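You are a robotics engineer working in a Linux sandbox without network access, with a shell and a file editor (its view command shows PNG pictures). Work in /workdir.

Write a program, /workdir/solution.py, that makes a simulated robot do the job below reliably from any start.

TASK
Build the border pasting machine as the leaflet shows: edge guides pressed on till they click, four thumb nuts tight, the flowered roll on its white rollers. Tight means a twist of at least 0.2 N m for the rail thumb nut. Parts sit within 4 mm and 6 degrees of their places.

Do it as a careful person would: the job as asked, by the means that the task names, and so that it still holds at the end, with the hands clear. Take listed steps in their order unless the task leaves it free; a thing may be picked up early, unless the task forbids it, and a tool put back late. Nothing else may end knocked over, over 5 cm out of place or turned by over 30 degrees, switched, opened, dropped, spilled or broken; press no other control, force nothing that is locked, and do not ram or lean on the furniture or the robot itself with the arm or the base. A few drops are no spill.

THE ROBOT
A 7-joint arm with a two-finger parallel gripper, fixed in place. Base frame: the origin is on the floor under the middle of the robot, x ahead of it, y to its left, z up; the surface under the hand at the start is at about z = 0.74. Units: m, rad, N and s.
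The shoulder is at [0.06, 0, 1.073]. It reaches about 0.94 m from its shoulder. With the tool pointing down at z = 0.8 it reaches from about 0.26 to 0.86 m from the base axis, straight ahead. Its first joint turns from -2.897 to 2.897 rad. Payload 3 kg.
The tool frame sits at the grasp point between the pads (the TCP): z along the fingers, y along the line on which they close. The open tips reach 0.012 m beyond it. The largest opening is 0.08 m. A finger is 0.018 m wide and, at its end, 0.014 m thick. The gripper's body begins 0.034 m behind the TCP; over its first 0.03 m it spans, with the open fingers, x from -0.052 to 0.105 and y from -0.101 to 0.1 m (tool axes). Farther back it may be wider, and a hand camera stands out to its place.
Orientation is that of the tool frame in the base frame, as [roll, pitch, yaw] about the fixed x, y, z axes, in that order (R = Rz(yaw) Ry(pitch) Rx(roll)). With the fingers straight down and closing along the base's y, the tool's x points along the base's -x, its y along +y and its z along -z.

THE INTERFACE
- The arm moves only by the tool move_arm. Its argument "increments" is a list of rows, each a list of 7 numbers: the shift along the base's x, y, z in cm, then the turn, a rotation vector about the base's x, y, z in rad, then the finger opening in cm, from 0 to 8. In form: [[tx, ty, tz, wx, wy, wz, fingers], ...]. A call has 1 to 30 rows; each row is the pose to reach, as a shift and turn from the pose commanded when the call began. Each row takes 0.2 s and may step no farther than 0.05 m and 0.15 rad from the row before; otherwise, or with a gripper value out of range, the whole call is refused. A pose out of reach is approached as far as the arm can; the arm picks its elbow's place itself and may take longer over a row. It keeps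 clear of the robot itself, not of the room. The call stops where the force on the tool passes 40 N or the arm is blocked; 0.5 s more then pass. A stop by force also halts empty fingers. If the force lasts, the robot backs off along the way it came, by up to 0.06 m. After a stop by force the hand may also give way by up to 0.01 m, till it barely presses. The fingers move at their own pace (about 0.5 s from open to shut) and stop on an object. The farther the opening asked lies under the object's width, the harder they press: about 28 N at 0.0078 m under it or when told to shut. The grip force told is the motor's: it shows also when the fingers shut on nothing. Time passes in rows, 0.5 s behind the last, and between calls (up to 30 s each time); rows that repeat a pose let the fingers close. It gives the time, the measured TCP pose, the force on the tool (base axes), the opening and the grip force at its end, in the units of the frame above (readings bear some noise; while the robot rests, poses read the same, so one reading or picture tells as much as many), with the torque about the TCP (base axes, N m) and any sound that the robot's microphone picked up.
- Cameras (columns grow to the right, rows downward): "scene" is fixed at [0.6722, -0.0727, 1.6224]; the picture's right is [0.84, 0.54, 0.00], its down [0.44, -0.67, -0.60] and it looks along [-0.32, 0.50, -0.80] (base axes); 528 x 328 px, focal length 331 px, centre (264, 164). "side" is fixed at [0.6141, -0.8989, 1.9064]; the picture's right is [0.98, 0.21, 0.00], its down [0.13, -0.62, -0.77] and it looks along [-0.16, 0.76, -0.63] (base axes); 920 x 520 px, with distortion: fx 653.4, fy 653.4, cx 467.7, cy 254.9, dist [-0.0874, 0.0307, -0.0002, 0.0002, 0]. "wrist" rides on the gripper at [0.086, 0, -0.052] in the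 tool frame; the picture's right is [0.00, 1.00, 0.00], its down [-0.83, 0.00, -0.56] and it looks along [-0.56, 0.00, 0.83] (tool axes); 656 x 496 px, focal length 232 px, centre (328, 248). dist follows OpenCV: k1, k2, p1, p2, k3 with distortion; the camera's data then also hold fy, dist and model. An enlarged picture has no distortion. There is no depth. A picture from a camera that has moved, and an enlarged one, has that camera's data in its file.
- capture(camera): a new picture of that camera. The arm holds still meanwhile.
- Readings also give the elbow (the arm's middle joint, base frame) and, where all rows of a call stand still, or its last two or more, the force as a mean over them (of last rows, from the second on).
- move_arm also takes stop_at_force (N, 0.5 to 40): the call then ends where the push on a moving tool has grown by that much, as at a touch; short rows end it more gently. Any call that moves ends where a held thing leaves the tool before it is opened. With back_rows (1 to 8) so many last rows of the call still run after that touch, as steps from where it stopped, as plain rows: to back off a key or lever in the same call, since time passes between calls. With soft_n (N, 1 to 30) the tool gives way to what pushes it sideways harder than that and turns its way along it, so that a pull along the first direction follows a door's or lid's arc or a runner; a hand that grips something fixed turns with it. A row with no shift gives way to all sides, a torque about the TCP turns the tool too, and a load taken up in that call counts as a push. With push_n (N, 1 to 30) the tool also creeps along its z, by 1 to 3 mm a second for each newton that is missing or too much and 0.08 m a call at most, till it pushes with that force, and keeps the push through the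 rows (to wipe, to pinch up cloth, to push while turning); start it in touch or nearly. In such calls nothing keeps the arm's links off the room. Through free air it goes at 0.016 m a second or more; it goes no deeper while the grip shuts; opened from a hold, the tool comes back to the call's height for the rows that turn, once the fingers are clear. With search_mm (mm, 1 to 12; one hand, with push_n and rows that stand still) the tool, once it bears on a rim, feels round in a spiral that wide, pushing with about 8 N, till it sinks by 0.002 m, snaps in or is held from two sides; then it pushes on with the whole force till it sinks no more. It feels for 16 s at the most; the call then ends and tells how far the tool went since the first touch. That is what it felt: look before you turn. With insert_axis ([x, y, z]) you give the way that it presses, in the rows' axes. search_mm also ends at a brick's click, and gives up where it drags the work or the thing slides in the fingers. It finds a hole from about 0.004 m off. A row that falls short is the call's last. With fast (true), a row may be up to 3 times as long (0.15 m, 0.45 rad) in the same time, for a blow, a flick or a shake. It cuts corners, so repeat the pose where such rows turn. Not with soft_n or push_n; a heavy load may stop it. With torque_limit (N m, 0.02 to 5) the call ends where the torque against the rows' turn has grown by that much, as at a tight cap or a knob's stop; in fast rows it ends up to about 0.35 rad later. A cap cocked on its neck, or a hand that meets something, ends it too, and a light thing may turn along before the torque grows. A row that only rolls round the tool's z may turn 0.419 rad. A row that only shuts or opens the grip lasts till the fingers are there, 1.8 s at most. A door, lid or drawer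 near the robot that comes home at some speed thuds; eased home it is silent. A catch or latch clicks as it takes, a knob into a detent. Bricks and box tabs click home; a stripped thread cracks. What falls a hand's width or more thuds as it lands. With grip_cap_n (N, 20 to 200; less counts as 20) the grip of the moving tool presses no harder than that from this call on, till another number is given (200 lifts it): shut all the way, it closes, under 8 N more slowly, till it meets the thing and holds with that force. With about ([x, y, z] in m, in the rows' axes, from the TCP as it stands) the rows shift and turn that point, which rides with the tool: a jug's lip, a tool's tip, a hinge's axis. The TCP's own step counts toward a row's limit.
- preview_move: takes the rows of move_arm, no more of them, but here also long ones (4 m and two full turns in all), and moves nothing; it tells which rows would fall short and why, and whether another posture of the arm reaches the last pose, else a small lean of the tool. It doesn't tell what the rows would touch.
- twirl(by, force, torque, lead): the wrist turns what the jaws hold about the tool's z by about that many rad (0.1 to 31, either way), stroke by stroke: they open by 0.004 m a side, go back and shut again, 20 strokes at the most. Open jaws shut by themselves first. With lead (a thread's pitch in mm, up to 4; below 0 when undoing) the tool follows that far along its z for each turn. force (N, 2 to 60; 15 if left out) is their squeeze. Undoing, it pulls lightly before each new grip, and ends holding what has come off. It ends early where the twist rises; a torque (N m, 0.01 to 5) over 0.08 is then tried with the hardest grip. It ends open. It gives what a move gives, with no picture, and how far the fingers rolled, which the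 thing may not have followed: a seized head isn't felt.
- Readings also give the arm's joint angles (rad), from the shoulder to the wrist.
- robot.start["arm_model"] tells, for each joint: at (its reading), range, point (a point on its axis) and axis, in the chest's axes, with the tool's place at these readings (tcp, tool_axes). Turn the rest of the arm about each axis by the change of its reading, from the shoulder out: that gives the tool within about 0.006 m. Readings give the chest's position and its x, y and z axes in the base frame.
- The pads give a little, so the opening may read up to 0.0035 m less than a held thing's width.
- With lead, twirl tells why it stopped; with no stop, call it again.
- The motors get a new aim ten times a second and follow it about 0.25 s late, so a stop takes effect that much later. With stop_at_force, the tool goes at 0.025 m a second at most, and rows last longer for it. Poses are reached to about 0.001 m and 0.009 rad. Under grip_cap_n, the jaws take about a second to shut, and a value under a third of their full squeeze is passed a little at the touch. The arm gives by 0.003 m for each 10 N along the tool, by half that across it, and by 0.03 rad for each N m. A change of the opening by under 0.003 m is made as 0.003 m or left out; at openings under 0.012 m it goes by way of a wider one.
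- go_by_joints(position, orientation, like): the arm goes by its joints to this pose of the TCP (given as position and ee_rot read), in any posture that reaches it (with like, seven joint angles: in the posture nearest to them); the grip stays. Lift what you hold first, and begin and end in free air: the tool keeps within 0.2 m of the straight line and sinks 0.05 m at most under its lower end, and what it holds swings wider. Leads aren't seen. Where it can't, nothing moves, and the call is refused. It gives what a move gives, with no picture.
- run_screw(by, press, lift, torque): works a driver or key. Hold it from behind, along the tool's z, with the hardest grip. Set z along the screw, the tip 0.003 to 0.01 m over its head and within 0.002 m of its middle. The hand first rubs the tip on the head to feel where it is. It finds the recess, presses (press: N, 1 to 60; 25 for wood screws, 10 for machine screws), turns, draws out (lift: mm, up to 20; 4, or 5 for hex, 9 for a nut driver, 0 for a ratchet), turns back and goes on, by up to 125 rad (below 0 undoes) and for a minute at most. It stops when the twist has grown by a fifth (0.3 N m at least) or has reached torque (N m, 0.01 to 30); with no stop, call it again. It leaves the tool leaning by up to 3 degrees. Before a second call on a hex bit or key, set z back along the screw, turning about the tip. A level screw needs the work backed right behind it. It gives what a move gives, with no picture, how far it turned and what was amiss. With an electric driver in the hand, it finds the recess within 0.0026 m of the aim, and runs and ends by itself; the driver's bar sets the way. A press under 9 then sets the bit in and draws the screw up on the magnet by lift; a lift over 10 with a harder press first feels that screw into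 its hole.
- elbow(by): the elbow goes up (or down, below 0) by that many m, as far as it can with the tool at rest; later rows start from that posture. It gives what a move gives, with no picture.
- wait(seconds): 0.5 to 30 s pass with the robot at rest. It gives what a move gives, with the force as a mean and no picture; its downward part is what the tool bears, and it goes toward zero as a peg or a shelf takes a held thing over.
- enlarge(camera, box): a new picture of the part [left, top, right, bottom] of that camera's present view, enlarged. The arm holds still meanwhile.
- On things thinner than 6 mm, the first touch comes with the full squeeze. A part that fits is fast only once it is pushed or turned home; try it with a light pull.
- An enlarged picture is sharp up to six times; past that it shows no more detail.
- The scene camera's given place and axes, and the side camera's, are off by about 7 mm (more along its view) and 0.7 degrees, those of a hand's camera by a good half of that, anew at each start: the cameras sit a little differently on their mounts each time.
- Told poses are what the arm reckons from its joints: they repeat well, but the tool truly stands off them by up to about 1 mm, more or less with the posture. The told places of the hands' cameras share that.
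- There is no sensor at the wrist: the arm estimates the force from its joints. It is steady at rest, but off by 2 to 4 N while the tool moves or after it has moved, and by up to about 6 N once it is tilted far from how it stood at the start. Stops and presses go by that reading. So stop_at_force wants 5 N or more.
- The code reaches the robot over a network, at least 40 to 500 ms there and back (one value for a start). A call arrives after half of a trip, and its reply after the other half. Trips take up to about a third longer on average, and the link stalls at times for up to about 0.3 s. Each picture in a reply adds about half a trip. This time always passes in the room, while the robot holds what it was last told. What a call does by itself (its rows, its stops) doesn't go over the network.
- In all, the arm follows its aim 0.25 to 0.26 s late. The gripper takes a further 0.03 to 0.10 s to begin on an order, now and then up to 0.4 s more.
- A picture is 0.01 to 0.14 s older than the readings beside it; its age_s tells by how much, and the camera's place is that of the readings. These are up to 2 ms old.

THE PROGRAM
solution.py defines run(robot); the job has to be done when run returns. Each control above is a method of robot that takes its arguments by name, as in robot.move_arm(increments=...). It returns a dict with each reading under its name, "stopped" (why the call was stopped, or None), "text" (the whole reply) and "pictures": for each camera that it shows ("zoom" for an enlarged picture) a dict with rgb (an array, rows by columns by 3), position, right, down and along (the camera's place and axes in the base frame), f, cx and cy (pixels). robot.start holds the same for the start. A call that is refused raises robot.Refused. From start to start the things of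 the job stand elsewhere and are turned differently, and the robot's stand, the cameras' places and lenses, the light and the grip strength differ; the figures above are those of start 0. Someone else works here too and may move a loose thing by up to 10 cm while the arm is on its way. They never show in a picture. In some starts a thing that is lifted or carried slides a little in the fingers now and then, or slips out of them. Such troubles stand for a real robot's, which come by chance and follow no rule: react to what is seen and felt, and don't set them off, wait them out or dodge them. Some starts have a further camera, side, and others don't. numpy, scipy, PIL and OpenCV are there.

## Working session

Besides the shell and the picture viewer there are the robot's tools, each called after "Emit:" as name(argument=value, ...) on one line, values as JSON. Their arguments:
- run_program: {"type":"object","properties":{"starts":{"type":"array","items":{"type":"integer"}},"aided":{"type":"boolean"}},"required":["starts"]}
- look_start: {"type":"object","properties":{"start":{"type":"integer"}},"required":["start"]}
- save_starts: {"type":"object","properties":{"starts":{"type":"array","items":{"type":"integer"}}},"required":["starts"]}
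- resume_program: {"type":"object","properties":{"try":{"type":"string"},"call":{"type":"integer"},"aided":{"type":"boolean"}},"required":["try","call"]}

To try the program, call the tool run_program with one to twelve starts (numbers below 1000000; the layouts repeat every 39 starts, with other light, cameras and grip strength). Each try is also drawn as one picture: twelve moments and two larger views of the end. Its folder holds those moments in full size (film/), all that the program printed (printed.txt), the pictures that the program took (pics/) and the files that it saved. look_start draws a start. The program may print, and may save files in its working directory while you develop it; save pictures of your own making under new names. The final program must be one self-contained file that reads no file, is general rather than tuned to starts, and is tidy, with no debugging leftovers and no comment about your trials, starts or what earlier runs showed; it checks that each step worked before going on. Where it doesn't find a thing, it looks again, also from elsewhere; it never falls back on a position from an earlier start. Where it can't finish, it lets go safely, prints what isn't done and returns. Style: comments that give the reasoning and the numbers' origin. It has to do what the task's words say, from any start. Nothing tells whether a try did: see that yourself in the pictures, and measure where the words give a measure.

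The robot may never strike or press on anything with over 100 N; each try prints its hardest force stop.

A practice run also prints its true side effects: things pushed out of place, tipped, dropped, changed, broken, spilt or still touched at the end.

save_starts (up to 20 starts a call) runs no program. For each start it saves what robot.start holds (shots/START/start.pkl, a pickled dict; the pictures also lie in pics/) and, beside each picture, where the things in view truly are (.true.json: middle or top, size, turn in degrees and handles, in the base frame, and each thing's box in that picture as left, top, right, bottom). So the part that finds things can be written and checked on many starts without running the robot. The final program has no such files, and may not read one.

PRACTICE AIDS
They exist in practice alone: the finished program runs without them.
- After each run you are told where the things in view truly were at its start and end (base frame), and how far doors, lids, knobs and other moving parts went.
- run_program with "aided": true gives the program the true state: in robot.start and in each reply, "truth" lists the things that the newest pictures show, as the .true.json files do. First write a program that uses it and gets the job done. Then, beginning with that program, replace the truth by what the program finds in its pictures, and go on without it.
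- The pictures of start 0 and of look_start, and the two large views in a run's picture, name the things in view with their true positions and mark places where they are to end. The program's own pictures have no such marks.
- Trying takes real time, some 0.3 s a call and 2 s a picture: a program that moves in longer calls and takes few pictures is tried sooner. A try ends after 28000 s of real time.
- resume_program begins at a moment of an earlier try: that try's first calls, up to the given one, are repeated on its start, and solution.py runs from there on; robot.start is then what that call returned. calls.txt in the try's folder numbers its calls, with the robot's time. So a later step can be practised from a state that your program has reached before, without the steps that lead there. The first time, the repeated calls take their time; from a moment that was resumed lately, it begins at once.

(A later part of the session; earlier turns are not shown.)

```bash
cd /workdir && cat src/28*.py src/30*.py src/35*.py
```

```text
# ---------------------------------------------------------------- kinds of parts

TIP = 12.0                          # the fingers' reach beyond the TCP
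DOWN = np.diag([1.0, -1.0, -1.0])   # the tool pointing down, its camera toward +x
ON_SIDE = spin(Y * np.pi / 2)       # lays a part's z along x
ON_BACK = spin(X * np.pi / 2)       # lays a part's z along y


def turns_about(axis, degrees):
    return [pose(spin(axis * angle * DEG)) for angle in degrees]


def combined(first, second):
    return [a @ b for a in first for b in second]


def level(z, rot=None):
    return pose(rot, z * Z)


END_FOR_END = turns_about(Z, (0, 180))
EITHER_WAY_UP = combined(END_FOR_END, turns_about(X, (0, 180)))
ROLLING = combined(END_FOR_END, turns_about(X, range(-30, 31, 5)))
SPINNING = turns_about(Z, range(0, 360, 10))
ANY_AXIS = [pose(spin(Z * 2.4 * k) @ spin(Y * np.arccos(1 - k / 20))) for k in range(41)]  # 32 deg apart


class Grip:
    """The tool's pose in a part's axes, the width between the pads, and how second-rate it is.
    `comings` are the poses from which the closing fingers bring the part into this grip."""

    def __init__(self, tool, width, cost):
        self.tool, self.width, self.cost, self.comings = tool, width, cost, tool[None]
        self.imprint, self.troubles = None, 0  # these are kept for the grip that the hand has

    @property
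    def given_up(self):
        """After two troubles a part is set down, to be looked at and taken anew."""
        return self.troubles >= 2

    def or_turned(self, axis, degrees, about):
        """The fingers square a part that lies askew by these angles about a point."""
        self.comings = pose(None, about) @ np.array(turns_about(axis, degrees)) @ pose(None, -about) @ self.tool
        return self


def pinches(places, width, depths, leans=(0, 8, -8, 16, -16, 25, -25), about=np.eye(4)):
    """Grips from above that close along y, then turned by `about`; the first place and depth are
    the best. A depth is how far the tips reach past the place, a lean lowers the camera's side."""
    grips = []
    for (i, place), (j, depth), lean in itertools.product(enumerate(places), enumerate(depths), leans):
        rot = spin(Y * lean * DEG) @ DOWN
        grips.append(Grip(about @ pose(rot, place + (depth - TIP) * rot[:, 2]), width,
                          0.7 * i + j + abs(lean - leans[0]) / 10))
    return grips


class Halt:
    """A way to set a part down halfway. It is let go in one of the (cost, pose) stances over a
    place and falls into its `rest`. The places are in the frame's axes; with none, any spot will do."""

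    def __init__(self, rest, stances, places=(), rolls=False):
        self.rest, self.stances, self.places, self.rolls = rest, stances, places, rolls


def on_the_flat(shape, rot=np.eye(3), leans=(0,), rolls=False):
    """Set down on a level spot, leaning by angles from which it rights itself."""
    corners = np.vstack([corners for corners, _ in shape.solids])
    stances = [(lean / 4, level(-(corners @ tilted[2]).min(), tilted))
               for lean in leans for tilted in [spin(Y * lean * DEG) @ rot]]
    return Halt(stances[0][1], stances, rolls=rolls)


def in_a_wide_slot():
    """The hand can't turn a flat wiper right up: its body would be in the bench. But a wide slot
    takes the wiper's edge at a slant, 5 deep, and stands it up when it is let go."""
    stances = [(lean / 4, pose(tilted, (0, 1.5, WALL_TOP - 5) + 13 * tilted[:, 2]))
               for lean in (20, 25, 30, 35, 40) for tilted in [spin(X * lean * DEG)]]
    places = [flat(x, 0, 0, yaw * DEG) for x, width, bottom in SLOTS if width > 5 and bottom > 40 for yaw in (90, -90)]
    return Halt(level(WALL_TOP - 10), stances, places)


class Kind:
    """`sights` pairs the patterns by which a part is found with its poses over a pattern's place.
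    `twins` are the turns that leave it as it was, and `axis` is the one about which it is round.
    It is built in with one of its `grips`; `turning_grips` bring it to its `halts`, of which the
    first is the nearest to its seat. `guesses` are the turns to try when it is looked at closely.
    Where its neighbours keep the fingers up, it may be let go in its slots, `drops` over its seat."""

    def __init__(self, name, count, shape, colour, sights, twins, grips, axis=None,
                 turning_grips=(), halts=None, guesses=(np.eye(4),), drops=(0,)):
        self.name, self.count, self.shape, self.colour, self.sights = name, count, shape, colour, sights
        self.twins, self.axis, self.guesses = np.array(twins), axis, guesses
        self.grips, self.turning_grips, self.halts = grips, list(turning_grips), halts or [on_the_flat(shape)]
        self.seatings = [(0.4 * drop, level(drop)) for drop in drops]
        self.skin = shape.skin(4.0)
        self.half = np.abs(self.skin).max(0)

    def righted(self, where):
        """A small part that is within the pictures' error of standing upright does so."""
        if self.axis is Z and angle_between(where[:3, 2], Z) < 3 * DEG:
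            return pose(swing(where[:3, 2], Z) @ where[:3, :3], where[:3, 3])
        return where

    def squared(self, where):
        """The pose of a round part, spun so that its y is level."""
        if self.axis is None:
            return where
        axis = where[:3, :3] @ self.axis
        level = np.cross(Z, axis)
        if np.linalg.norm(level) < np.sin(3 * DEG):
            return self.righted(where)
        turn = np.arctan2(np.cross(where[:3, 1], level) @ axis, where[:3, 1] @ level)
        return where @ pose(spin(self.axis * turn))


def oblong(colour, inner, outer, z):
    return Pattern(colour, patch((-inner[0], inner[0]), (-inner[1], inner[1]), z, 3), border(*outer, z))


def rings(radii, z):
    return np.vstack([radius * Shape.spokes(Z, 24) + z * Z for radius in radii])


def banded(z):
    """The roll's pale middle between its two dark bands; its axis lies at this height."""
    def arcs(xs):
        return [(x, y, z + up) for x in xs for y, up in [(0, 24), (-7, 24), (7, 24), (-14, 20), (14, 20)]]
    return Pattern('white', np.array(arcs(range(-32, 33, 4))),
                   np.vstack([arcs([-39, -38, 38, 39] * 3), border(58, 42, z)]))


def along(*stations):
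    return [station * X for station in stations]


def askew(places, width):
    """Grips across a round part's z, at all angles to it."""
    return [grip for lean in range(-120, 121, 10) if lean for grip in pinches(places, width, (6, 3.5, 1.5), (lean,))]


def by_the_ends(width):
    """Grips along a round part's z, also with the fingers' edges alone."""
    return pinches(along(0, 4, -4, 8, -8), width, (5, 2.5, 0.5, -1.5), (0,), pose(ON_BACK))


PASTE = Kind('paste roller', 1, roller_shape(21.9, 56, 63), 'red',
             [(oblong('red', (52, 17), (68, 31), 36), [level(36), level(26)])],
             ROLLING, pinches(along(0, 15, -15), 43.8, (12, 9, 6)), X)
PRESS = Kind('press roller', 1, roller_shape(10, 63), 'black',
             [(oblong('black', (59, 6), (70, 17), 22), [level(24), level(14)])],
             ROLLING, pinches(along(0, 15, -15), 20, (8, 6, 4.5)), X, drops=(0, 2, 4, 6))
IDLER = Kind('white roller', 2, roller_shape(8, 63), 'white',
             [(oblong('white', (59, 4), (82, 15), 21), [level(22), level(12)])],
             ROLLING, pinches(along(0, 15, -15), 16, (8, 6, 4.5)), X, drops=(0, 2, 4, 6))
ROLL = Kind('flowered roll', 1, roll_shape(), 'white',
            [(banded(33), [level(33)]), (banded(25), [level(25)])],
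            ROLLING, pinches(along(0, 10, -10), 50, (12, 9, 6)), X, pinches(along(22, -22, 32, -32), 50, (9, 6)))
RAIL = Kind('rail', 2, rail_shape(), 'white',
            [(oblong('white', (124, 4), (136, 14), 23), [level(20), level(10)])],
            EITHER_WAY_UP, pinches(along(28, 36, 45), 16, (3, 2), (0, 8, -8, 16)))
TROUGH = Kind('trough', 1, trough_shape(), 'white',
              [(oblong('white', (56, 44), (75, 63), 24), [level(20), level(14)])],
              END_FOR_END, pinches([(x, y, 12.5) for x in (10, 22, 0, 34) for y in (49.5, -49.5)], 3, (13, 10)))
WIPER = Kind('wiper', 1, wiper_shape(), 'yellow',
             [(oblong('yellow', (74, 1), (92, 14), 25), [level(24), level(15)]),
              (oblong('yellow', (74, 10), (88, 20), 11), [level(9, ON_BACK)])],
             EITHER_WAY_UP, [grip.or_turned(X, range(-30, 31, 10), 9 * Z)
                             for grip in pinches([13 * Z + x * X for x in (0, 15, -15, 30, -30)], 3.8, (12, 9, 6.5))],
             turning_grips=pinches(along(0, 15, -15, 30, -30, 45, -45, 58, -58), 26, (5, 3.5, 2, 0.5),
                                   (0, 4, -4, 10, -10), pose(ON_BACK)),
             halts=[in_a_wide_slot(), on_the_flat(wiper_shape(), ON_BACK)],
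             guesses=turns_about(X, range(0, 180, 30)), drops=(0, 2, 4, 6))
GUIDE = Kind('edge guide', 2, guide_shape(), 'blue',
             [(oblong('blue', (10, 4), (21, 15), 13), [level(13, ON_SIDE)])],
             SPINNING, pinches([14 * Z], 15, (16, 13), (0,)), Z, askew([4 * Z, 0 * Z, 10 * Z, -10 * Z], 15) + by_the_ends(28),
             [on_the_flat(guide_shape(), leans=(0, 5, 10, 15)),  # it topples at 28 degrees
              on_the_flat(guide_shape(), ON_SIDE, rolls=True)], ANY_AXIS)
NUT = Kind('thumb nut', 4, nut_shape(), 'brass',
           [(Pattern('brass', rings((6, 8, 10), 16), rings((19, 22), 16), period=0), [level(13)])],
           SPINNING, pinches([2 * Z], 25.5, (7, 5), (0,)), Z, askew([2 * Z], 25.5) + by_the_ends(14),
           [on_the_flat(nut_shape(), leans=(0, 5, 10, 15, 20)),  # it stays aslant from 38 degrees
            on_the_flat(nut_shape(), ON_SIDE, rolls=True)], ANY_AXIS)
KINDS = [TROUGH, RAIL, IDLER, PASTE, PRESS, ROLL, WIPER, GUIDE, NUT]  # look-alikes: the larger first

# Where parts lie on their boards, which tells how the boards lie: kind, x, y and heading.
HOMES = [(ROLLER_BOARD, [(kind, x, -56, np.pi / 2)
                         for kind, (x, _) in zip((PASTE, PRESS, IDLER, IDLER), CRADLES)]),
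         (RAIL_BOARD, [(RAIL, 0, -66.6, 0), (RAIL, 0, -23.4, 0)])]

# The leaflet's steps: each part's pose in the frame's axes. Rollers lie in their slots on axles of
# radius 4; the roll, of radius 25, lies on the white rollers, of radius 8 and 42 apart.
ACROSS = np.pi / 2
STEPS = [(TROUGH, flat(52, 0, FLOOR + 12.5, ACROSS)),
         (PASTE, flat(SLOTS[3][0], 0, SLOTS[3][2] + 4, ACROSS)),
         (WIPER, flat(SLOTS[4][0], 0, SLOTS[4][2] + 13, ACROSS)),
         (PRESS, flat(SLOTS[2][0], 0, SLOTS[2][2] + 4, ACROSS)),
         *((IDLER, flat(x, 0, bottom + 4, ACROSS)) for x, _, bottom in (SLOTS[1], SLOTS[0])),
         *((GUIDE, flat(BAR_X, y, BAR_TOP + 14, 0)) for y in (-PEG_Y, PEG_Y)),
         *((RAIL, flat(0, y, WALL_TOP + 4, 0)) for y in (-STUD_Y, STUD_Y)),
         *((NUT, flat(x, y, WALL_TOP + 8 + 7, 0)) for x in (-STUD_X, STUD_X) for y in (-STUD_Y, STUD_Y)),
         (ROLL, flat(-67, 0, SLOTS[0][2] + 4 + np.sqrt(33 ** 2 - 21 ** 2), ACROSS))]


# ---------------------------------------------------------------- the hand and the arm
# The hand's outline was measured in pictures of it; it agrees with the sizes that are given.


def fingers_shape(opening):
    shape = Shape()
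    levels = [(9, 14.5, TIP), (9, 14.5, -6), (10.5, 25.5, -24), (10.5, 25.5, -34)]  # x, thickness, z
    for side, part in itertools.product((-1, 1), (levels[:2], levels[1:])):
        shape.solid([(x * k, side * (opening / 2 + y), z)
                     for x, thickness, z in part for k in (-1, 1) for y in (0, thickness)])
    return shape


def slab(outline, half):
    return [(x, y, -behind) for x, behind in outline for y in (-half, half)]


PALM = Shape().solid(slab([(-17, 34), (17, 34), (28, 95), (28, 110), (-28, 110), (-28, 95)], 101))
FITTINGS = (Shape().solid(slab([(96, 50), (110, 70), (90, 83), (76, 63)], 12))   # camera
            .solid(slab([(28, 90), (80, 68), (84, 78), (32, 100)], 8))           # its stalk
            .block((-52, -20), (-18, 18), (-82, -45))                            # plug
            .turned([(48, -260), (48, -110)]))                                   # wrist
BODY_SKIN = np.vstack([PALM.skin(7.0), FITTINGS.skin(7.0)])
FINGER_SKIN = fingers_shape(20.0).skin(3.0)


@functools.cache
def hand_skin(opening):
    """Points on the hand, and the room that each must keep: the fingertips are placed to about a
    millimetre, while the body, which is known less well, swings with each error of angle."""
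    fingers = FINGER_SKIN + np.outer(np.sign(FINGER_SKIN[:, 1]) * (opening - 20) / 2, Y)
    return (np.vstack([fingers, BODY_SKIN]),
            np.r_[np.where(fingers[:, 2] > -10, 1.0, 1.5), np.full(len(BODY_SKIN), 4.0)])


def tilt_and_yaw(tool):
    """The tool's lean from straight down (a rotation vector) and its camera side's heading."""
    lean = swing(-Z, tool[:3, 2])
    return Rotation.from_matrix(lean).as_rotvec(), heading(lean.T @ tool[:3, 0])


def leaning(tilt, yaw, at):
    return pose(spin(tilt) @ spin(Z * yaw) @ DOWN, at)


class Arm:
    """The robot's last readings, its reach and its moves."""

    def __init__(self, robot):
        self.robot, self.heard = robot, []
        self.note(robot.start)
        self.aim, self.opening = self.tool, 80.0  # what was commanded last; rows count from it
        model = robot.start['arm_model']
        chest = pose(np.array(robot.start['chest axes']).T, np.array(robot.start['chest position']) * 1000)
        self.points = apply(chest, np.array(model['point']) * 1000)
        self.axes = unit(np.array(model['axis']) @ chest[:3, :3].T)
        self.zero, self.zero_tool = self.joints, self.tool
        self.limits = np.array(model['range']).T + [[0.1], [-0.1]]
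        # Short of a stretched elbow and a straight or flipped wrist, where the arm can't be steered.
        self.limits[0, 3], self.limits[:, 4], self.limits[0, 5] = 0.62, (-1.4, 1.4), 0.3
        self.crosses = np.cross(np.eye(3), self.axes[:, None])

    def note(self, reply):
        self.tool = pose(Rotation.from_euler('xyz', reply['ee_rot']).as_matrix(),
                         np.array(reply['position']) * 1000)
        self.width = reply['gripper_width'] * 1000
        self.force, self.twist = np.array(reply['contact_force']), reply['moment'][2]
        self.joints = np.array(reply['joint angles'])
        self.stopped, self.text = reply['stopped'], reply['text']
        self.heard += [line for line in self.text.splitlines() if line.startswith('heard')]
        return reply

    def azimuth(self, point):
        return heading(point - self.points[0])

    def chain(self, joints):
        """The joints' points and axes, and the tool's pose."""
        turns = (joints - self.zero)[:, None, None]
        turns = np.eye(3) + np.sin(turns) * self.crosses + (1 - np.cos(turns)) * self.crosses @ self.crosses
        moved, points, axes = np.eye(4), [], []
        for point, axis, turn in zip(self.points, self.axes, turns):
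            points.append(apply(moved, point))
            axes.append(moved[:3, :3] @ axis)
            moved = moved @ pose(turn, point - turn @ point)
        return np.array(points), np.array(axes), moved @ self.zero_tool

    def posture(self, tool):
        """Joint angles for a pose with the elbow straight up, or None where it is out of reach."""
        azimuth = self.azimuth(tool[:3, 3] - 200 * tool[:3, 2])
        joints = np.array([azimuth, 0.4, 0, 1.7, 0, 1.0, wrap(azimuth - tilt_and_yaw(tool)[1] + np.pi)])
        scale, used = np.r_[1, 1, 1, 300, 300, 300], [0, 1, 3, 4, 5, 6]
        for _ in range(20):
            points, axes, reached = self.chain(joints)
            miss = difference(tool, reached) * scale
            if np.linalg.norm(miss) < 0.5:
                low, high = self.limits
                joints[6] = wrap(joints[6] - (low[6] + high[6]) / 2) + (low[6] + high[6]) / 2
                return joints if np.all((joints > low) & (joints < high)) else None
            slope = (np.c_[np.cross(axes, reached[:3, 3] - points), axes] * scale)[used]
            step = np.linalg.solve(slope @ slope.T + 100 * np.eye(6), slope @ miss)
            joints[used] += step / max(1, np.abs(step).max() / 0.5)
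        return None

    def forearm(self, joints):
        """Middles of balls of 85 mm radius that hold the forearm and the wrist."""
        points = self.chain(joints)[0]
        return points[3] + np.outer(np.linspace(0.2, 1, 5), points[4] - points[3])

    def sweep(self, start, end, roll, stride):
        """Poses from one to another, turning the way round that the last joint allows; it has to
        roll by about so much."""
        (tilt_a, yaw_a), (tilt_b, yaw_b) = tilt_and_yaw(start), tilt_and_yaw(end)
        turn = wrap(self.azimuth(end[:3, 3]) - self.azimuth(start[:3, 3])) - roll
        turn += wrap(yaw_b - yaw_a - turn)
        shift = end[:3, 3] - start[:3, 3]
        count = int(max(np.linalg.norm(shift) / stride, np.linalg.norm([*(tilt_b - tilt_a), turn]) / 0.1)) + 1
        return [leaning(tilt_a + k * (tilt_b - tilt_a), yaw_a + k * turn, start[:3, 3] + k * shift)
                for k in np.linspace(0, 1, count + 1)]

    def follow(self, way, stride=30.0, turn=0.11, **options):
        """Go through poses, by `stride` and `turn` a row at most. Tells whether the arm got through."""
        rows = []
        for a, b in zip([self.aim, *way], way):
            step = difference(b, a)
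            count = int(max(np.linalg.norm(step[:3]) / stride, np.linalg.norm(step[3:]) / turn)) + 1
            rows += [nudged(a, step * (k + 1) / count) for k in range(count)]
        while rows:
            # A turn is given from the call's start, so a call keeps well under a half turn.
            now = list(itertools.takewhile(lambda row: np.linalg.norm(difference(row, self.aim)[3:]) < 2.3, rows[:30]))
            if not self.send(now, **options):
                return False
            rows = rows[len(now):]
        return True

    def send(self, rows, **options):
        steps = [difference(row, self.aim) for row in rows]
        self.note(self.robot.move_arm(increments=[
            [float(v) for v in (*step[:3] / 10, *step[3:], self.opening / 10)] for step in steps], **options))
        through = not self.stopped and np.linalg.norm(difference(rows[-1], self.tool)[:3]) < 10
        self.aim = rows[-1] if through and 'push_n' not in options else self.tool
        return through

    def rest(self):
        """Let the free arm come to rest. Its joints stick, so that it stands off the commanded
        pose by up to 0.7 mm either way; only a larger gap shows that the aim is off."""
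        self.note(self.robot.wait(seconds=0.5))
        gap, sticking = difference(self.tool, self.aim), np.repeat([0.7, 0.004], 3)
        self.aim = nudged(self.aim, gap - 0.8 * np.clip(gap, -sticking, sticking))

    def set_opening(self, opening):
        self.opening = float(np.clip(opening, 0, 80))
        self.send([self.aim] * 3)


# ---------------------------------------------------------------- the hand's camera

def pads_shape():
    """The edges of the black pads that the camera sees with the fingers wide open."""
    shape = Shape(0.5)
    for k in (-1, 1):
        shape.line((9.1, 49.55 * k, -4.5), (9.1, 49.55 * k, 8.5), X, 0.01 * k * Y - X)
        shape.line((8.3, 43 * k, 10.15), (8.3, 48.5 * k, 10.15), X, 0.01 * Z - X)
        shape.line((9.1, 43 * k, -5.65), (9.1, 48 * k, -5.65), X, -Z)
        shape.line((-9, 43 * k, -5.5), (-9, 48 * k, -5.5), -Z, Z - 0.01 * X)
    return shape


class Camera:
    """Takes the pictures, and learns how the camera truly sits on the hand and how it tints."""

    def __init__(self, arm):
        self.arm = arm
        self.lens = View(arm.robot.start['pictures']['wrist'])
        self.seat = inv(arm.tool) @ self.lens.told
        self.mount, self.balance = np.eye(4), np.ones(3)

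    def picture(self, points):
        """A picture from where the hand is, enlarged as far as it still holds these points."""
        lens = self.lens
        self.arm.rest()
        lens.camera = self.arm.tool @ self.seat @ self.mount
        pixels = np.clip(lens.project(points), 0, lens.size)
        size = lens.size * np.clip((np.ptp(pixels, axis=0) / lens.size).max(), 1 / 6, 1)
        corner = np.clip((pixels.min(0) + pixels.max(0) - size) / 2, 0, lens.size - size)
        reply = self.arm.robot.enlarge(camera='wrist', box=[int(v) for v in (*corner, *(corner + size))])
        view = View(reply['pictures']['zoom'], self.balance)
        # The place told with a picture drifts against the arm's readings as the hand turns.
        view.told, view.camera = self.arm.tool @ self.seat, lens.camera
        view.screens = [(fingers_shape(self.arm.width), self.arm.tool), (PALM, self.arm.tool)]
        return view

    def viewpoint(self, target, distance, side, slant):
        """The tool's pose that sees a target from a heading, `slant` off the vertical. The target
        lies 22 degrees off the tool's z, in the middle of what the fingers leave free."""
        rot = spin(Z * side) @ spin(Y * (slant - 22 * DEG)) @ DOWN
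        eye = target + distance * (np.sin(slant) * toward(side) + np.cos(slant) * Z)
        return pose(rot, eye - rot @ self.seat[:3, 3])

    def learn_tint(self, views, points):
        """Balance the colours on points of which most lie on the bare bench."""
        rgb = np.vstack([view.sample(view.rgb, view.project(points[view.shows(points)])[None])[0]
                         for view in views if view.shows(points).any()]) + 1
        ratios = rgb / rgb[:, 1:2] / (BENCH_RGB / BENCH_RGB[1])
        gain = 1 / np.median(ratios[np.all(np.abs(ratios - 1) < 0.2, axis=1)], axis=0)
        self.balance = self.balance * gain
        for view in views:
            view.tint(gain)

    def learn_mount(self, views, frame, pads_view, tool):
        """Find the mount with which the pads lie on the tool and views of the frame from all
        sides agree; gives the frame's pose. The pads fix the camera's place, the frame its turn."""
        def samples(shape, colour, where, view, **beliefs):
            seen, quality = fit(shape, colour, where, [view], 10, **beliefs)
            seen, quality = fit(shape, colour, seen, [view], 3, **beliefs)
            edges = Edges(view, shape, colour, seen, 1, ())
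            return [(view, apply(inv(seen), edges.world), edges)] if quality > 0.4 else []

        def offsets(found, where, mount):
            for view, points, edges in found:
                view.camera = view.told @ mount
                off = ((view.project(apply(where, points)) - edges.pixels) * edges.across).sum(1)
                yield off / np.median(edges.scale) / np.sqrt(len(off))

        def misses(guess):
            mount, where = nudged(np.eye(4), guess[:6]), nudged(frame, guess[6:])
            # Each in its expected error: the mount's given one, the arm's own in a view of the
            # frame, that of the pads' edges, and that of a frame standing flat on the bench.
            return np.r_[guess[:6] / np.repeat([4, 0.008], 3), np.hstack([*offsets(sides, where, mount)]) / 0.2,
                         np.hstack([[], *offsets(pads, tool, mount)]) / 0.01,
                         where[2, 3] - BENCH, where[:2, 2] / 0.002]

        pads_view.screens = []
        pads = samples(pads_shape(), 'black', tool, pads_view, shift=6, turn=1e-3)
        sides = [found for view in views for found in samples(FRAME, 'green', frame, view)]
        if len(sides) < 2:
            raise Trouble('the frame could not be measured')
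        guess = least_squares(misses, np.zeros(12), x_scale=np.tile(np.repeat([1, 0.002], 3), 2)).x
        self.mount = nudged(np.eye(4), guess[:6])
        return nudged(frame, guess[6:])
```

```bash
cd /workdir && cat src/40*.py src/45*.py
```

```text
# ---------------------------------------------------------------- the bench and ways over it

UPRIGHT = {'shift': (30, 30, 0.15), 'turn': (0.001, 0.001, 1)}  # beliefs for what stands flat
NUDGED = {'shift': (3, 3, 0.15), 'turn': (0.001, 0.001, 0.015)}   # and for what is known to stand there
TALLEST = 270.0  # the leaflet's height


def standing(where):
    return flat(*where[:2, 3], BENCH, heading(where[:3, 0]))


def corners_round(middle, half, yaw=0.0):
    return middle + np.array(list(itertools.product(*((-h, h) for h in half)))) @ spin(Z * yaw).T


def gaps(points, things, most=20.0):
    """How far each point is from the nearest of these (shape, pose), up to `most`."""
    found = np.full(len(points), float(most))
    for shape, where in things:
        found = np.minimum(found, shape.distance((points - where[:3, 3]) @ where[:3, :3], most))
    return found


def room(tool, opening, things, most=20.0, every=1):
    """How much more room the hand has at a pose than it must keep."""
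    points, margins = (values[::every] for values in hand_skin(round(opening)))
    return (gaps(apply(tool, points), things, most + margins.max()) - margins).min()


def around(point, radius, things):
    return [thing for thing in things if gaps(point[None], [thing], radius)[0] < radius]


class Part:
    def __init__(self, kind, where, score=0.0):
        self.kind, self.pose, self.score = kind, where, score
        self.held = None  # the grip that the hand has on it
        self.seat = None  # its pose in the frame's axes, once it is built in

    def covers(self, point):
        """Whether a point lies in, over or under the part."""
        plumb = apply(inv(self.pose), point + np.outer(np.arange(-30, 31, 3), Z))
        return np.all(np.abs(plumb) < self.kind.half + 3, axis=1).any()


class Bench:
    """What stands where, and how the hand gets about between it."""

    def __init__(self, robot):
        self.arm = Arm(robot)
        self.camera = Camera(self.arm)
        self.frame = self.top = None
        self.fixtures = [(BENCH_SLAB, flat(0, 0, TALLEST, 0))]  # till it is known what stands there
        self.boards, self.parts = {}, []
        self.load = None  # the part in the hand

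    def place_of(self, part):
        if part is self.load:
            return self.arm.tool @ inv(part.held.tool)
        return part.pose if part.seat is None else self.frame @ part.seat

    def things(self, but=None):
        found = [*self.fixtures, *self.boards.items(),
                 *((part.kind.shape, self.place_of(part)) for part in self.parts if part not in (but, self.load))]
        return found if self.frame is None else [*found, (FRAME, self.frame)]

    def distance_out(self, points):
        return np.linalg.norm((points - self.arm.points[0])[..., :2], axis=-1)

    def reachable(self, tool):
        joints = self.arm.posture(tool)
        return joints is not None and gaps(self.arm.forearm(joints), self.fixtures, 90).min() > 85

    def in_sight(self, tool, target, things):
        sight = np.linspace(target, apply(tool, self.camera.seat[:3, 3]), 60)[3:]
        return gaps(sight, things, 5).min() > 1

    def clear(self, tool, things, margin):
        """Whether the hand and its load pass everything by a margin."""
        load = self.load
        if load and gaps(apply(tool @ inv(load.held.tool), load.kind.skin), things, margin).min() < margin:
            return False
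        return room(tool, self.arm.width + 2 if load else self.arm.opening, things, margin) >= margin

    def travel(self, goal):
        """Go up, across and down, no higher than it takes to pass everything by 12 mm."""
        arm, things = self.arm, self.things()
        if abs(arm.joints[2]) > 1:  # many turns of the wrist let the elbow sink to one side
            arm.note(arm.robot.elbow(by=0.3))
        start = arm.aim
        for height in min(start[2, 3], goal[2, 3]) + np.array([0, 20, 40, 65, 95, 130, 180, 240, 310]):
            ends = [shifted(end, Z * max(0, height - end[2, 3])) for end in (start, goal)]
            joints = arm.posture(ends[1])
            if joints is None:
                continue
            way = arm.sweep(*ends, joints[6] - arm.joints[6], 25)
            if all(self.clear(tool, things, 12) for tool in way):
                # A repeated pose keeps the arm, which lags, from cutting a corner.
                if not arm.follow([way[0], *way, way[-1], goal, goal], stride=40 if self.load is None else 26):
                    raise Trouble(f'the arm was held up on its way ({arm.stopped})')
                return
        raise Trouble('no clear way was found')

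    def picture(self, points):
        view = self.camera.picture(points)
        if self.load:
            view.screens.append((self.load.kind.shape, self.place_of(self.load)))
        return view

    def view(self, target, distances, half, turns=(0,), slants=(15, 25, 35, 45), but=None):
        """A picture of the box round a target, from the first viewpoint that is free and from which
        nothing `but` one part hides it. Turns and slants are in degrees; the turns count from the
        side that faces the robot."""
        facing = self.arm.azimuth(target) + np.pi
        for distance, turn, slant in itertools.product(distances, turns, slants):
            tool = self.camera.viewpoint(target, distance, facing + turn * DEG, slant * DEG)
            if (self.clear(tool, self.things(), 15) and self.reachable(tool)
                    and (but is None or self.in_sight(tool, target, self.things(but)))):
                self.travel(tool)
                return self.picture(corners_round(target, half, facing))
        return None

    def overview(self, x, y):
        return self.view(np.array([x, y, BENCH]), [430], (230, 290, 0))

    def close_views(self, part, margin=10):
        """Pictures of a part from two sides, the nearer side first. A long part is seen from
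        either side of its length, since its edges tell nothing of its height otherwise."""
        where, size = self.place_of(part), np.linalg.norm(part.kind.half)
        middle, length = where[:3, 3], 0
        if size > 30:
            length = wrap(2 * (heading(where[:3, 0]) - self.arm.azimuth(middle))) / 2 / DEG
        sides = sorted(length + np.array([(-40, -75, -110, -140, -10), (40, 75, 110, 140, 10)]),
                       key=lambda turns: abs(turns[0] * DEG + self.arm.joints[6]))
        distances, half = np.array([140, 190, 270]) + size, (size + margin, size + margin, 0)
        views = [self.view(middle, distances, half, turns, (35, 22, 45, 8), part) for turns in sides]
        return [view for view in views if view]


# ---------------------------------------------------------------- finding the parts

SEEN = 0.58  # a right fit has a quality of 0.7 and more, a wrong one 0.5 and less
FRAME_SEEN = 0.45  # the frame's edges are green on green, and parts hide many of them


def nearest(views, point, count):
    showing = [view for view in views if view.shows(point, 10)]
    return sorted(showing, key=lambda view: np.linalg.norm(view.eye - point))[:count]


def best_fit(shape, colour, guesses, views, reach, **options):
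    return max((fit(shape, colour, guess, views, reach, **options) for guess in guesses),
               key=lambda found: found[1], default=(None, 0.0))


def centred(views, colour, point, radius):
    """The point at which the rays to the middle of the colour round a point meet."""
    for _ in range(5):
        normal, push = 0.02 * np.eye(3), 0.02 * point
        for view in views:
            disc = view.project(point) + rings(np.linspace(0.2, 1, 6), 0)[:, :2] * radius * view.f / view.depth(point)
            weights = view.sample(view.likeness(colour), disc[None])[0] * np.linalg.norm(disc - disc.mean(0), axis=1)
            ray = view.ray(np.average(disc, axis=0, weights=weights + 1e-3))
            across = np.eye(3) - np.outer(ray, ray)
            normal, push = normal + across, push + across @ view.eye
        point = np.linalg.solve(normal, push)
    return point


def recognise(kind, where, views, others):
    """The pose of a part that lies about there, from close views, and the fit's quality."""
    guesses = [where @ turn for turn in kind.guesses]
    if kind.half.max() < 20:
        middle = centred(views, kind.colour, where[:3, 3], 1.3 * kind.half.max())
        guesses += [pose(guess[:3, :3], middle) for guess in guesses]
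    else:  # far pictures tell a height least well
        guesses += [shifted(guess, up * Z) for guess in guesses for up in (-7, 7)]
    where, _ = best_fit(kind.shape, kind.colour, guesses, views, 6, shift=8, turn=0.5, others=others)
    return fit(kind.shape, kind.colour, where, views, 2, others=others)


def blobs(mask, least):
    """The connected areas of a mask that have at least so many cells."""
    labels, count = ndimage.label(mask)
    return [labels == k for k in range(1, count + 1) if (labels == k).sum() >= least]


def bench_top(views, middle):
    """The rectangle that holds all of the bench's paint: its pose and half sides."""
    grid = level_grid(middle, (900, 900), 5)
    paint = ndimage.binary_opening(mosaic(views, 'bench', grid, BENCH) > 0.5, iterations=2)
    centre, sides, degrees = cv2.minAreaRect(np.float32(grid[np.any(blobs(paint, 300), axis=0)]))
    return flat(*centre, BENCH, degrees * DEG), np.array(sides) / 2


def heaps(views, area, half):
    """Mounds over pale areas that are larger than any part. The heap of cloth is 115 high, and its
    sides rise by 1.5 in 1."""
    grid = level_grid(area, half, 4)
    pale = ndimage.binary_closing(mosaic(views, 'cloth', grid, BENCH + 10) > 0.4, iterations=2)
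    for blob in blobs(ndimage.binary_opening(pale, np.ones((7, 7))), 1500):
        height = np.minimum(1.5 * 4 * ndimage.distance_transform_edt(np.pad(blob, 1))[1:-1, 1:-1], 115)
        rims = [(cv2.approxPolyDP(cv2.convexHull(np.float32(grid[blob & (height >= z)])), 4, True), z)
                for z in (0, 0.9 * height.max())]
        yield Shape().solid([(x, y, BENCH + z) for rim, z in rims for x, y in rim[:, 0]])


def board_guesses(homes, parts):
    return [flat(*part.pose[:2, 3], BENCH, heading(part.pose[:3, 0])) @ turn @ inv(flat(x, y, 0, yaw))
            for kind, x, y, yaw in homes for part in parts if part.kind is kind for turn in END_FOR_END]


class Survey(Bench):
    """Finds the frame, the parts and what else stands on the bench."""

    def find_frame(self):
        """Its place to a centimetre or two. The scene camera tells where to look first."""
        shoulder, ahead = self.arm.points[0], self.arm.azimuth(self.arm.tool[:3, 3])
        scene = View(self.arm.robot.start['pictures']['scene'])
        places = [where[:3, 3] for _, where in FRAME_PATTERN.search([scene], pose(None, shoulder), (850, 850), 0.4)]
        for place in places[:2] + [shoulder + 550 * toward(ahead + turn * DEG) for turn in (0, 40, -40, 80, -80)]:
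            view = self.overview(*place[:2])
            for _, where in FRAME_PATTERN.search([view], pose(None, place), (250, 250), 0.5) if view else ():
                return where, view
        raise Trouble('the frame was not found')

    def overviews(self, middle, aside=0.0):
        """Overlapping pictures of the bench to both sides of a point."""
        places = [(-110, y, 0) for y in (130, 380)] + [(130, y, 0) for y in (380, 130, -130, -380)]
        places += [(-110, y, 0) for y in (-380, -130)]
        places = apply(flat(*middle, self.arm.azimuth(middle)), np.array(places) + aside)
        return [view for view in (self.overview(x, y) for x, y, _ in places) if view]

    def stand_frame(self, guess, views):
        """The frame looks much the same from both ends; its slots tell which is which."""
        where = FRAME_PATTERN.search(views, guess, (60, 60), -1)[0][1]
        views = nearest(views, where[:3, 3], 3)
        ends = [fit(FRAME, 'green', where @ turn, views, 14, **UPRIGHT)[0] for turn in END_FOR_END]
        self.frame, _ = best_fit(FRAME, 'green', ends, views, 6, **UPRIGHT)

    def calibrate(self, views):
        """Learn the camera's mount from the frame, seen from four sides, and from the pads."""
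        middle = apply(self.frame, (0, 0, 45))
        close = [self.view(middle, [250], (150, 150, 40), [turn], (slant, 30, 45))
                 for turn, slant in [(-90, 42), (0, 5), (90, 42), (180, 15)]]
        close = [view for view in close if view]
        self.overview(*(middle - 200 * toward(self.arm.azimuth(middle)))[:2])  # the bench behind the pads
        pads = self.camera.picture(apply(self.arm.tool, corners_round(np.zeros(3), (12, 58, 14))))
        self.frame = self.camera.learn_mount(close + views[:1], self.frame, pads, self.arm.tool)
        for view in views + close:
            view.camera = view.told @ self.camera.mount
        return close

    def take_stock(self):
        guess, view = self.find_frame()
        views = [view, *self.overviews(guess[:3, 3])]
        self.camera.learn_tint(views, apply(guess, np.vstack([border(150, 105, 0), border(180, 135, 0)])))
        self.stand_frame(guess, views)
        self.find_leaflet(views)
        views += self.calibrate(views)
        self.find_leaflet(views)
        self.top = bench_top(self.screened(views), self.frame)
        self.list_parts(views)

    def find_leaflet(self, views):
        self.fixtures = [(BENCH_SLAB, np.eye(4))]
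        for _, where in LEAFLET_PATTERN.search(views, self.frame, (600, 600), 0.35)[:1]:
            self.fixtures.append((LEAFLET, fit(LEAFLET, 'white', where, views, 20, **UPRIGHT)[0]))

    def screens(self):
        return [thing for thing in self.things() if thing[0] in (LEAFLET, FRAME)]

    def screened(self, views):
        """The views, told what the leaflet and the frame hide in them."""
        for view in views:
            view.uncovered(self.screens())
        return views

    def look_round(self, aside=0.0):
        """Find the frame and all loose things anew."""
        views = self.overviews(self.frame[:3, 3], aside)
        self.follow_frame(views)
        self.list_parts(self.screened(views))

    def follow_frame(self, views):
        """Find the frame where it may have been moved to; it isn't turned end for end by that."""
        places = [where for _, where in FRAME_PATTERN.search(views, self.frame, (140, 140), 0)[:2]]
        guesses = [where @ turn for where in places for turn in END_FOR_END
                   if (where @ turn)[:3, 0] @ self.frame[:3, 0] > 0]
        found = [fit(FRAME, 'green', guess, nearest(views, guess[:3, 3], 3), 14, **UPRIGHT)[0] for guess in guesses]
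        where, quality = best_fit(FRAME, 'green', [self.frame, *found], nearest(views, self.frame[:3, 3], 4), 5, **UPRIGHT)
        if quality > FRAME_SEEN:
            self.frame = where

    def missing(self, kind):
        return kind.count - sum(part.kind is kind for part in self.parts)

    def loose(self, kind=None):
        return [part for part in self.parts if part.seat is None and kind in (None, part.kind)]

    def possible(self, kind, where):
        """Whether a part can be there: within the arm's 940 mm, and neither in the bench nor in
        the leaflet, whose margin looks like a long, pale part."""
        skin, leaflet = apply(where, kind.skin), [thing for thing in self.fixtures if thing[0] is LEAFLET]
        return (self.distance_out(where[:3, 3]) < 940 and skin[:, 2].min() > BENCH - 6
                and np.median(gaps(skin, leaflet, 40)) > (25 if kind.colour == 'white' else 0))

    def sightings(self, kind, views, area, half):
        """Parts of a kind that the views show where no known part lies, the likeliest first."""
        places = [(score, place, rests) for pattern, rests in kind.sights
                  for score, place in pattern.search(views, area, half, 0.3)]
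        found = []
        for score, place, rests in sorted(places, key=lambda sighting: -sighting[0]):
            guesses = [place @ rest for rest in rests]
            middle = guesses[0][:3, 3]
            if (len(found) < kind.count + 3 and self.possible(kind, guesses[0])
                    and not any(part.covers(middle) for part in self.loose() + found)):
                where, quality = best_fit(kind.shape, kind.colour, guesses, nearest(views, middle, 4), 7,
                                          shift=5, turn=0.1, others=self.screens())
                found.append(Part(kind, where, score + quality))
        return sorted(found, key=lambda part: -part.score)

    def fit_board(self, board, guesses, views, **beliefs):
        others = [thing for thing in self.things()[1:] if thing[0] not in self.boards]
        where, quality = best_fit(board, 'tan', guesses, views, 8, others=others, **beliefs)
        if quality > SEEN:
            self.boards[board] = standing(where)

    def list_parts(self, views):
        self.parts, spares = [part for part in self.parts if part.seat is not None], []
        self.fixtures = [thing for thing in self.fixtures if thing[0] in (BENCH_SLAB, LEAFLET)]
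        self.fixtures += [(heap, np.eye(4)) for heap in heaps(views, *self.top)]
        for kind in filter(self.missing, KINDS):
            found, wanted = self.sightings(kind, views, self.top[0], self.top[1] + 10), self.missing(kind)
            self.parts += found[:wanted]
            spares += found[wanted:]
        for board, homes in HOMES:
            last = [self.boards[board]] if board in self.boards else []
            self.fit_board(board, board_guesses(homes, self.loose()) + last, views, **UPRIGHT)
        for part in sorted(self.loose(), key=lambda part: self.arm.azimuth(part.pose[:3, 3])):
            self.confirm(part)
        self.admit(spares)

    def admit(self, sighted):
        """Take in those of the sighted parts that are still missing and stand a close look."""
        for part in sighted:
            if self.missing(part.kind) and not self.doubles(part, part.pose):
                self.parts.append(part)
                self.confirm(part)

    def doubles(self, part, where):
        """Whether another part of the same kind is known to lie there."""
        return any(other is not part and other.kind is part.kind
                   and np.linalg.norm(self.place_of(other)[:3, 3] - where[:3, 3]) < 9 for other in self.parts)

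    def confirm(self, part):
        """Measure a loose part from close by, or strike it off where it isn't there."""
        kind, views = part.kind, self.close_views(part)
        others = around(part.pose[:3, 3], 200, self.things(part)[1:])
        where, quality = recognise(kind, part.pose, views, others) if views else (part.pose, 0)
        if quality > SEEN and self.possible(kind, where) and not self.doubles(part, where):
            part.pose = kind.squared(where)
        else:
            self.parts.remove(part)

    def find_again(self, part):
        """Look for a part where it was, and then round about there."""
        kind, last = part.kind, part.pose[:3, 3]
        self.confirm(part)
        if self.missing(kind):
            views = [self.view(np.r_[last[:2], BENCH], [330, 430], (190, 190, 0), turns)
                     for turns in [(-50, -20, 0), (50, 80, 20)]]
            views = self.screened([view for view in views if view])
            self.admit(self.sightings(kind, views, pose(None, last), (170, 170)))
```

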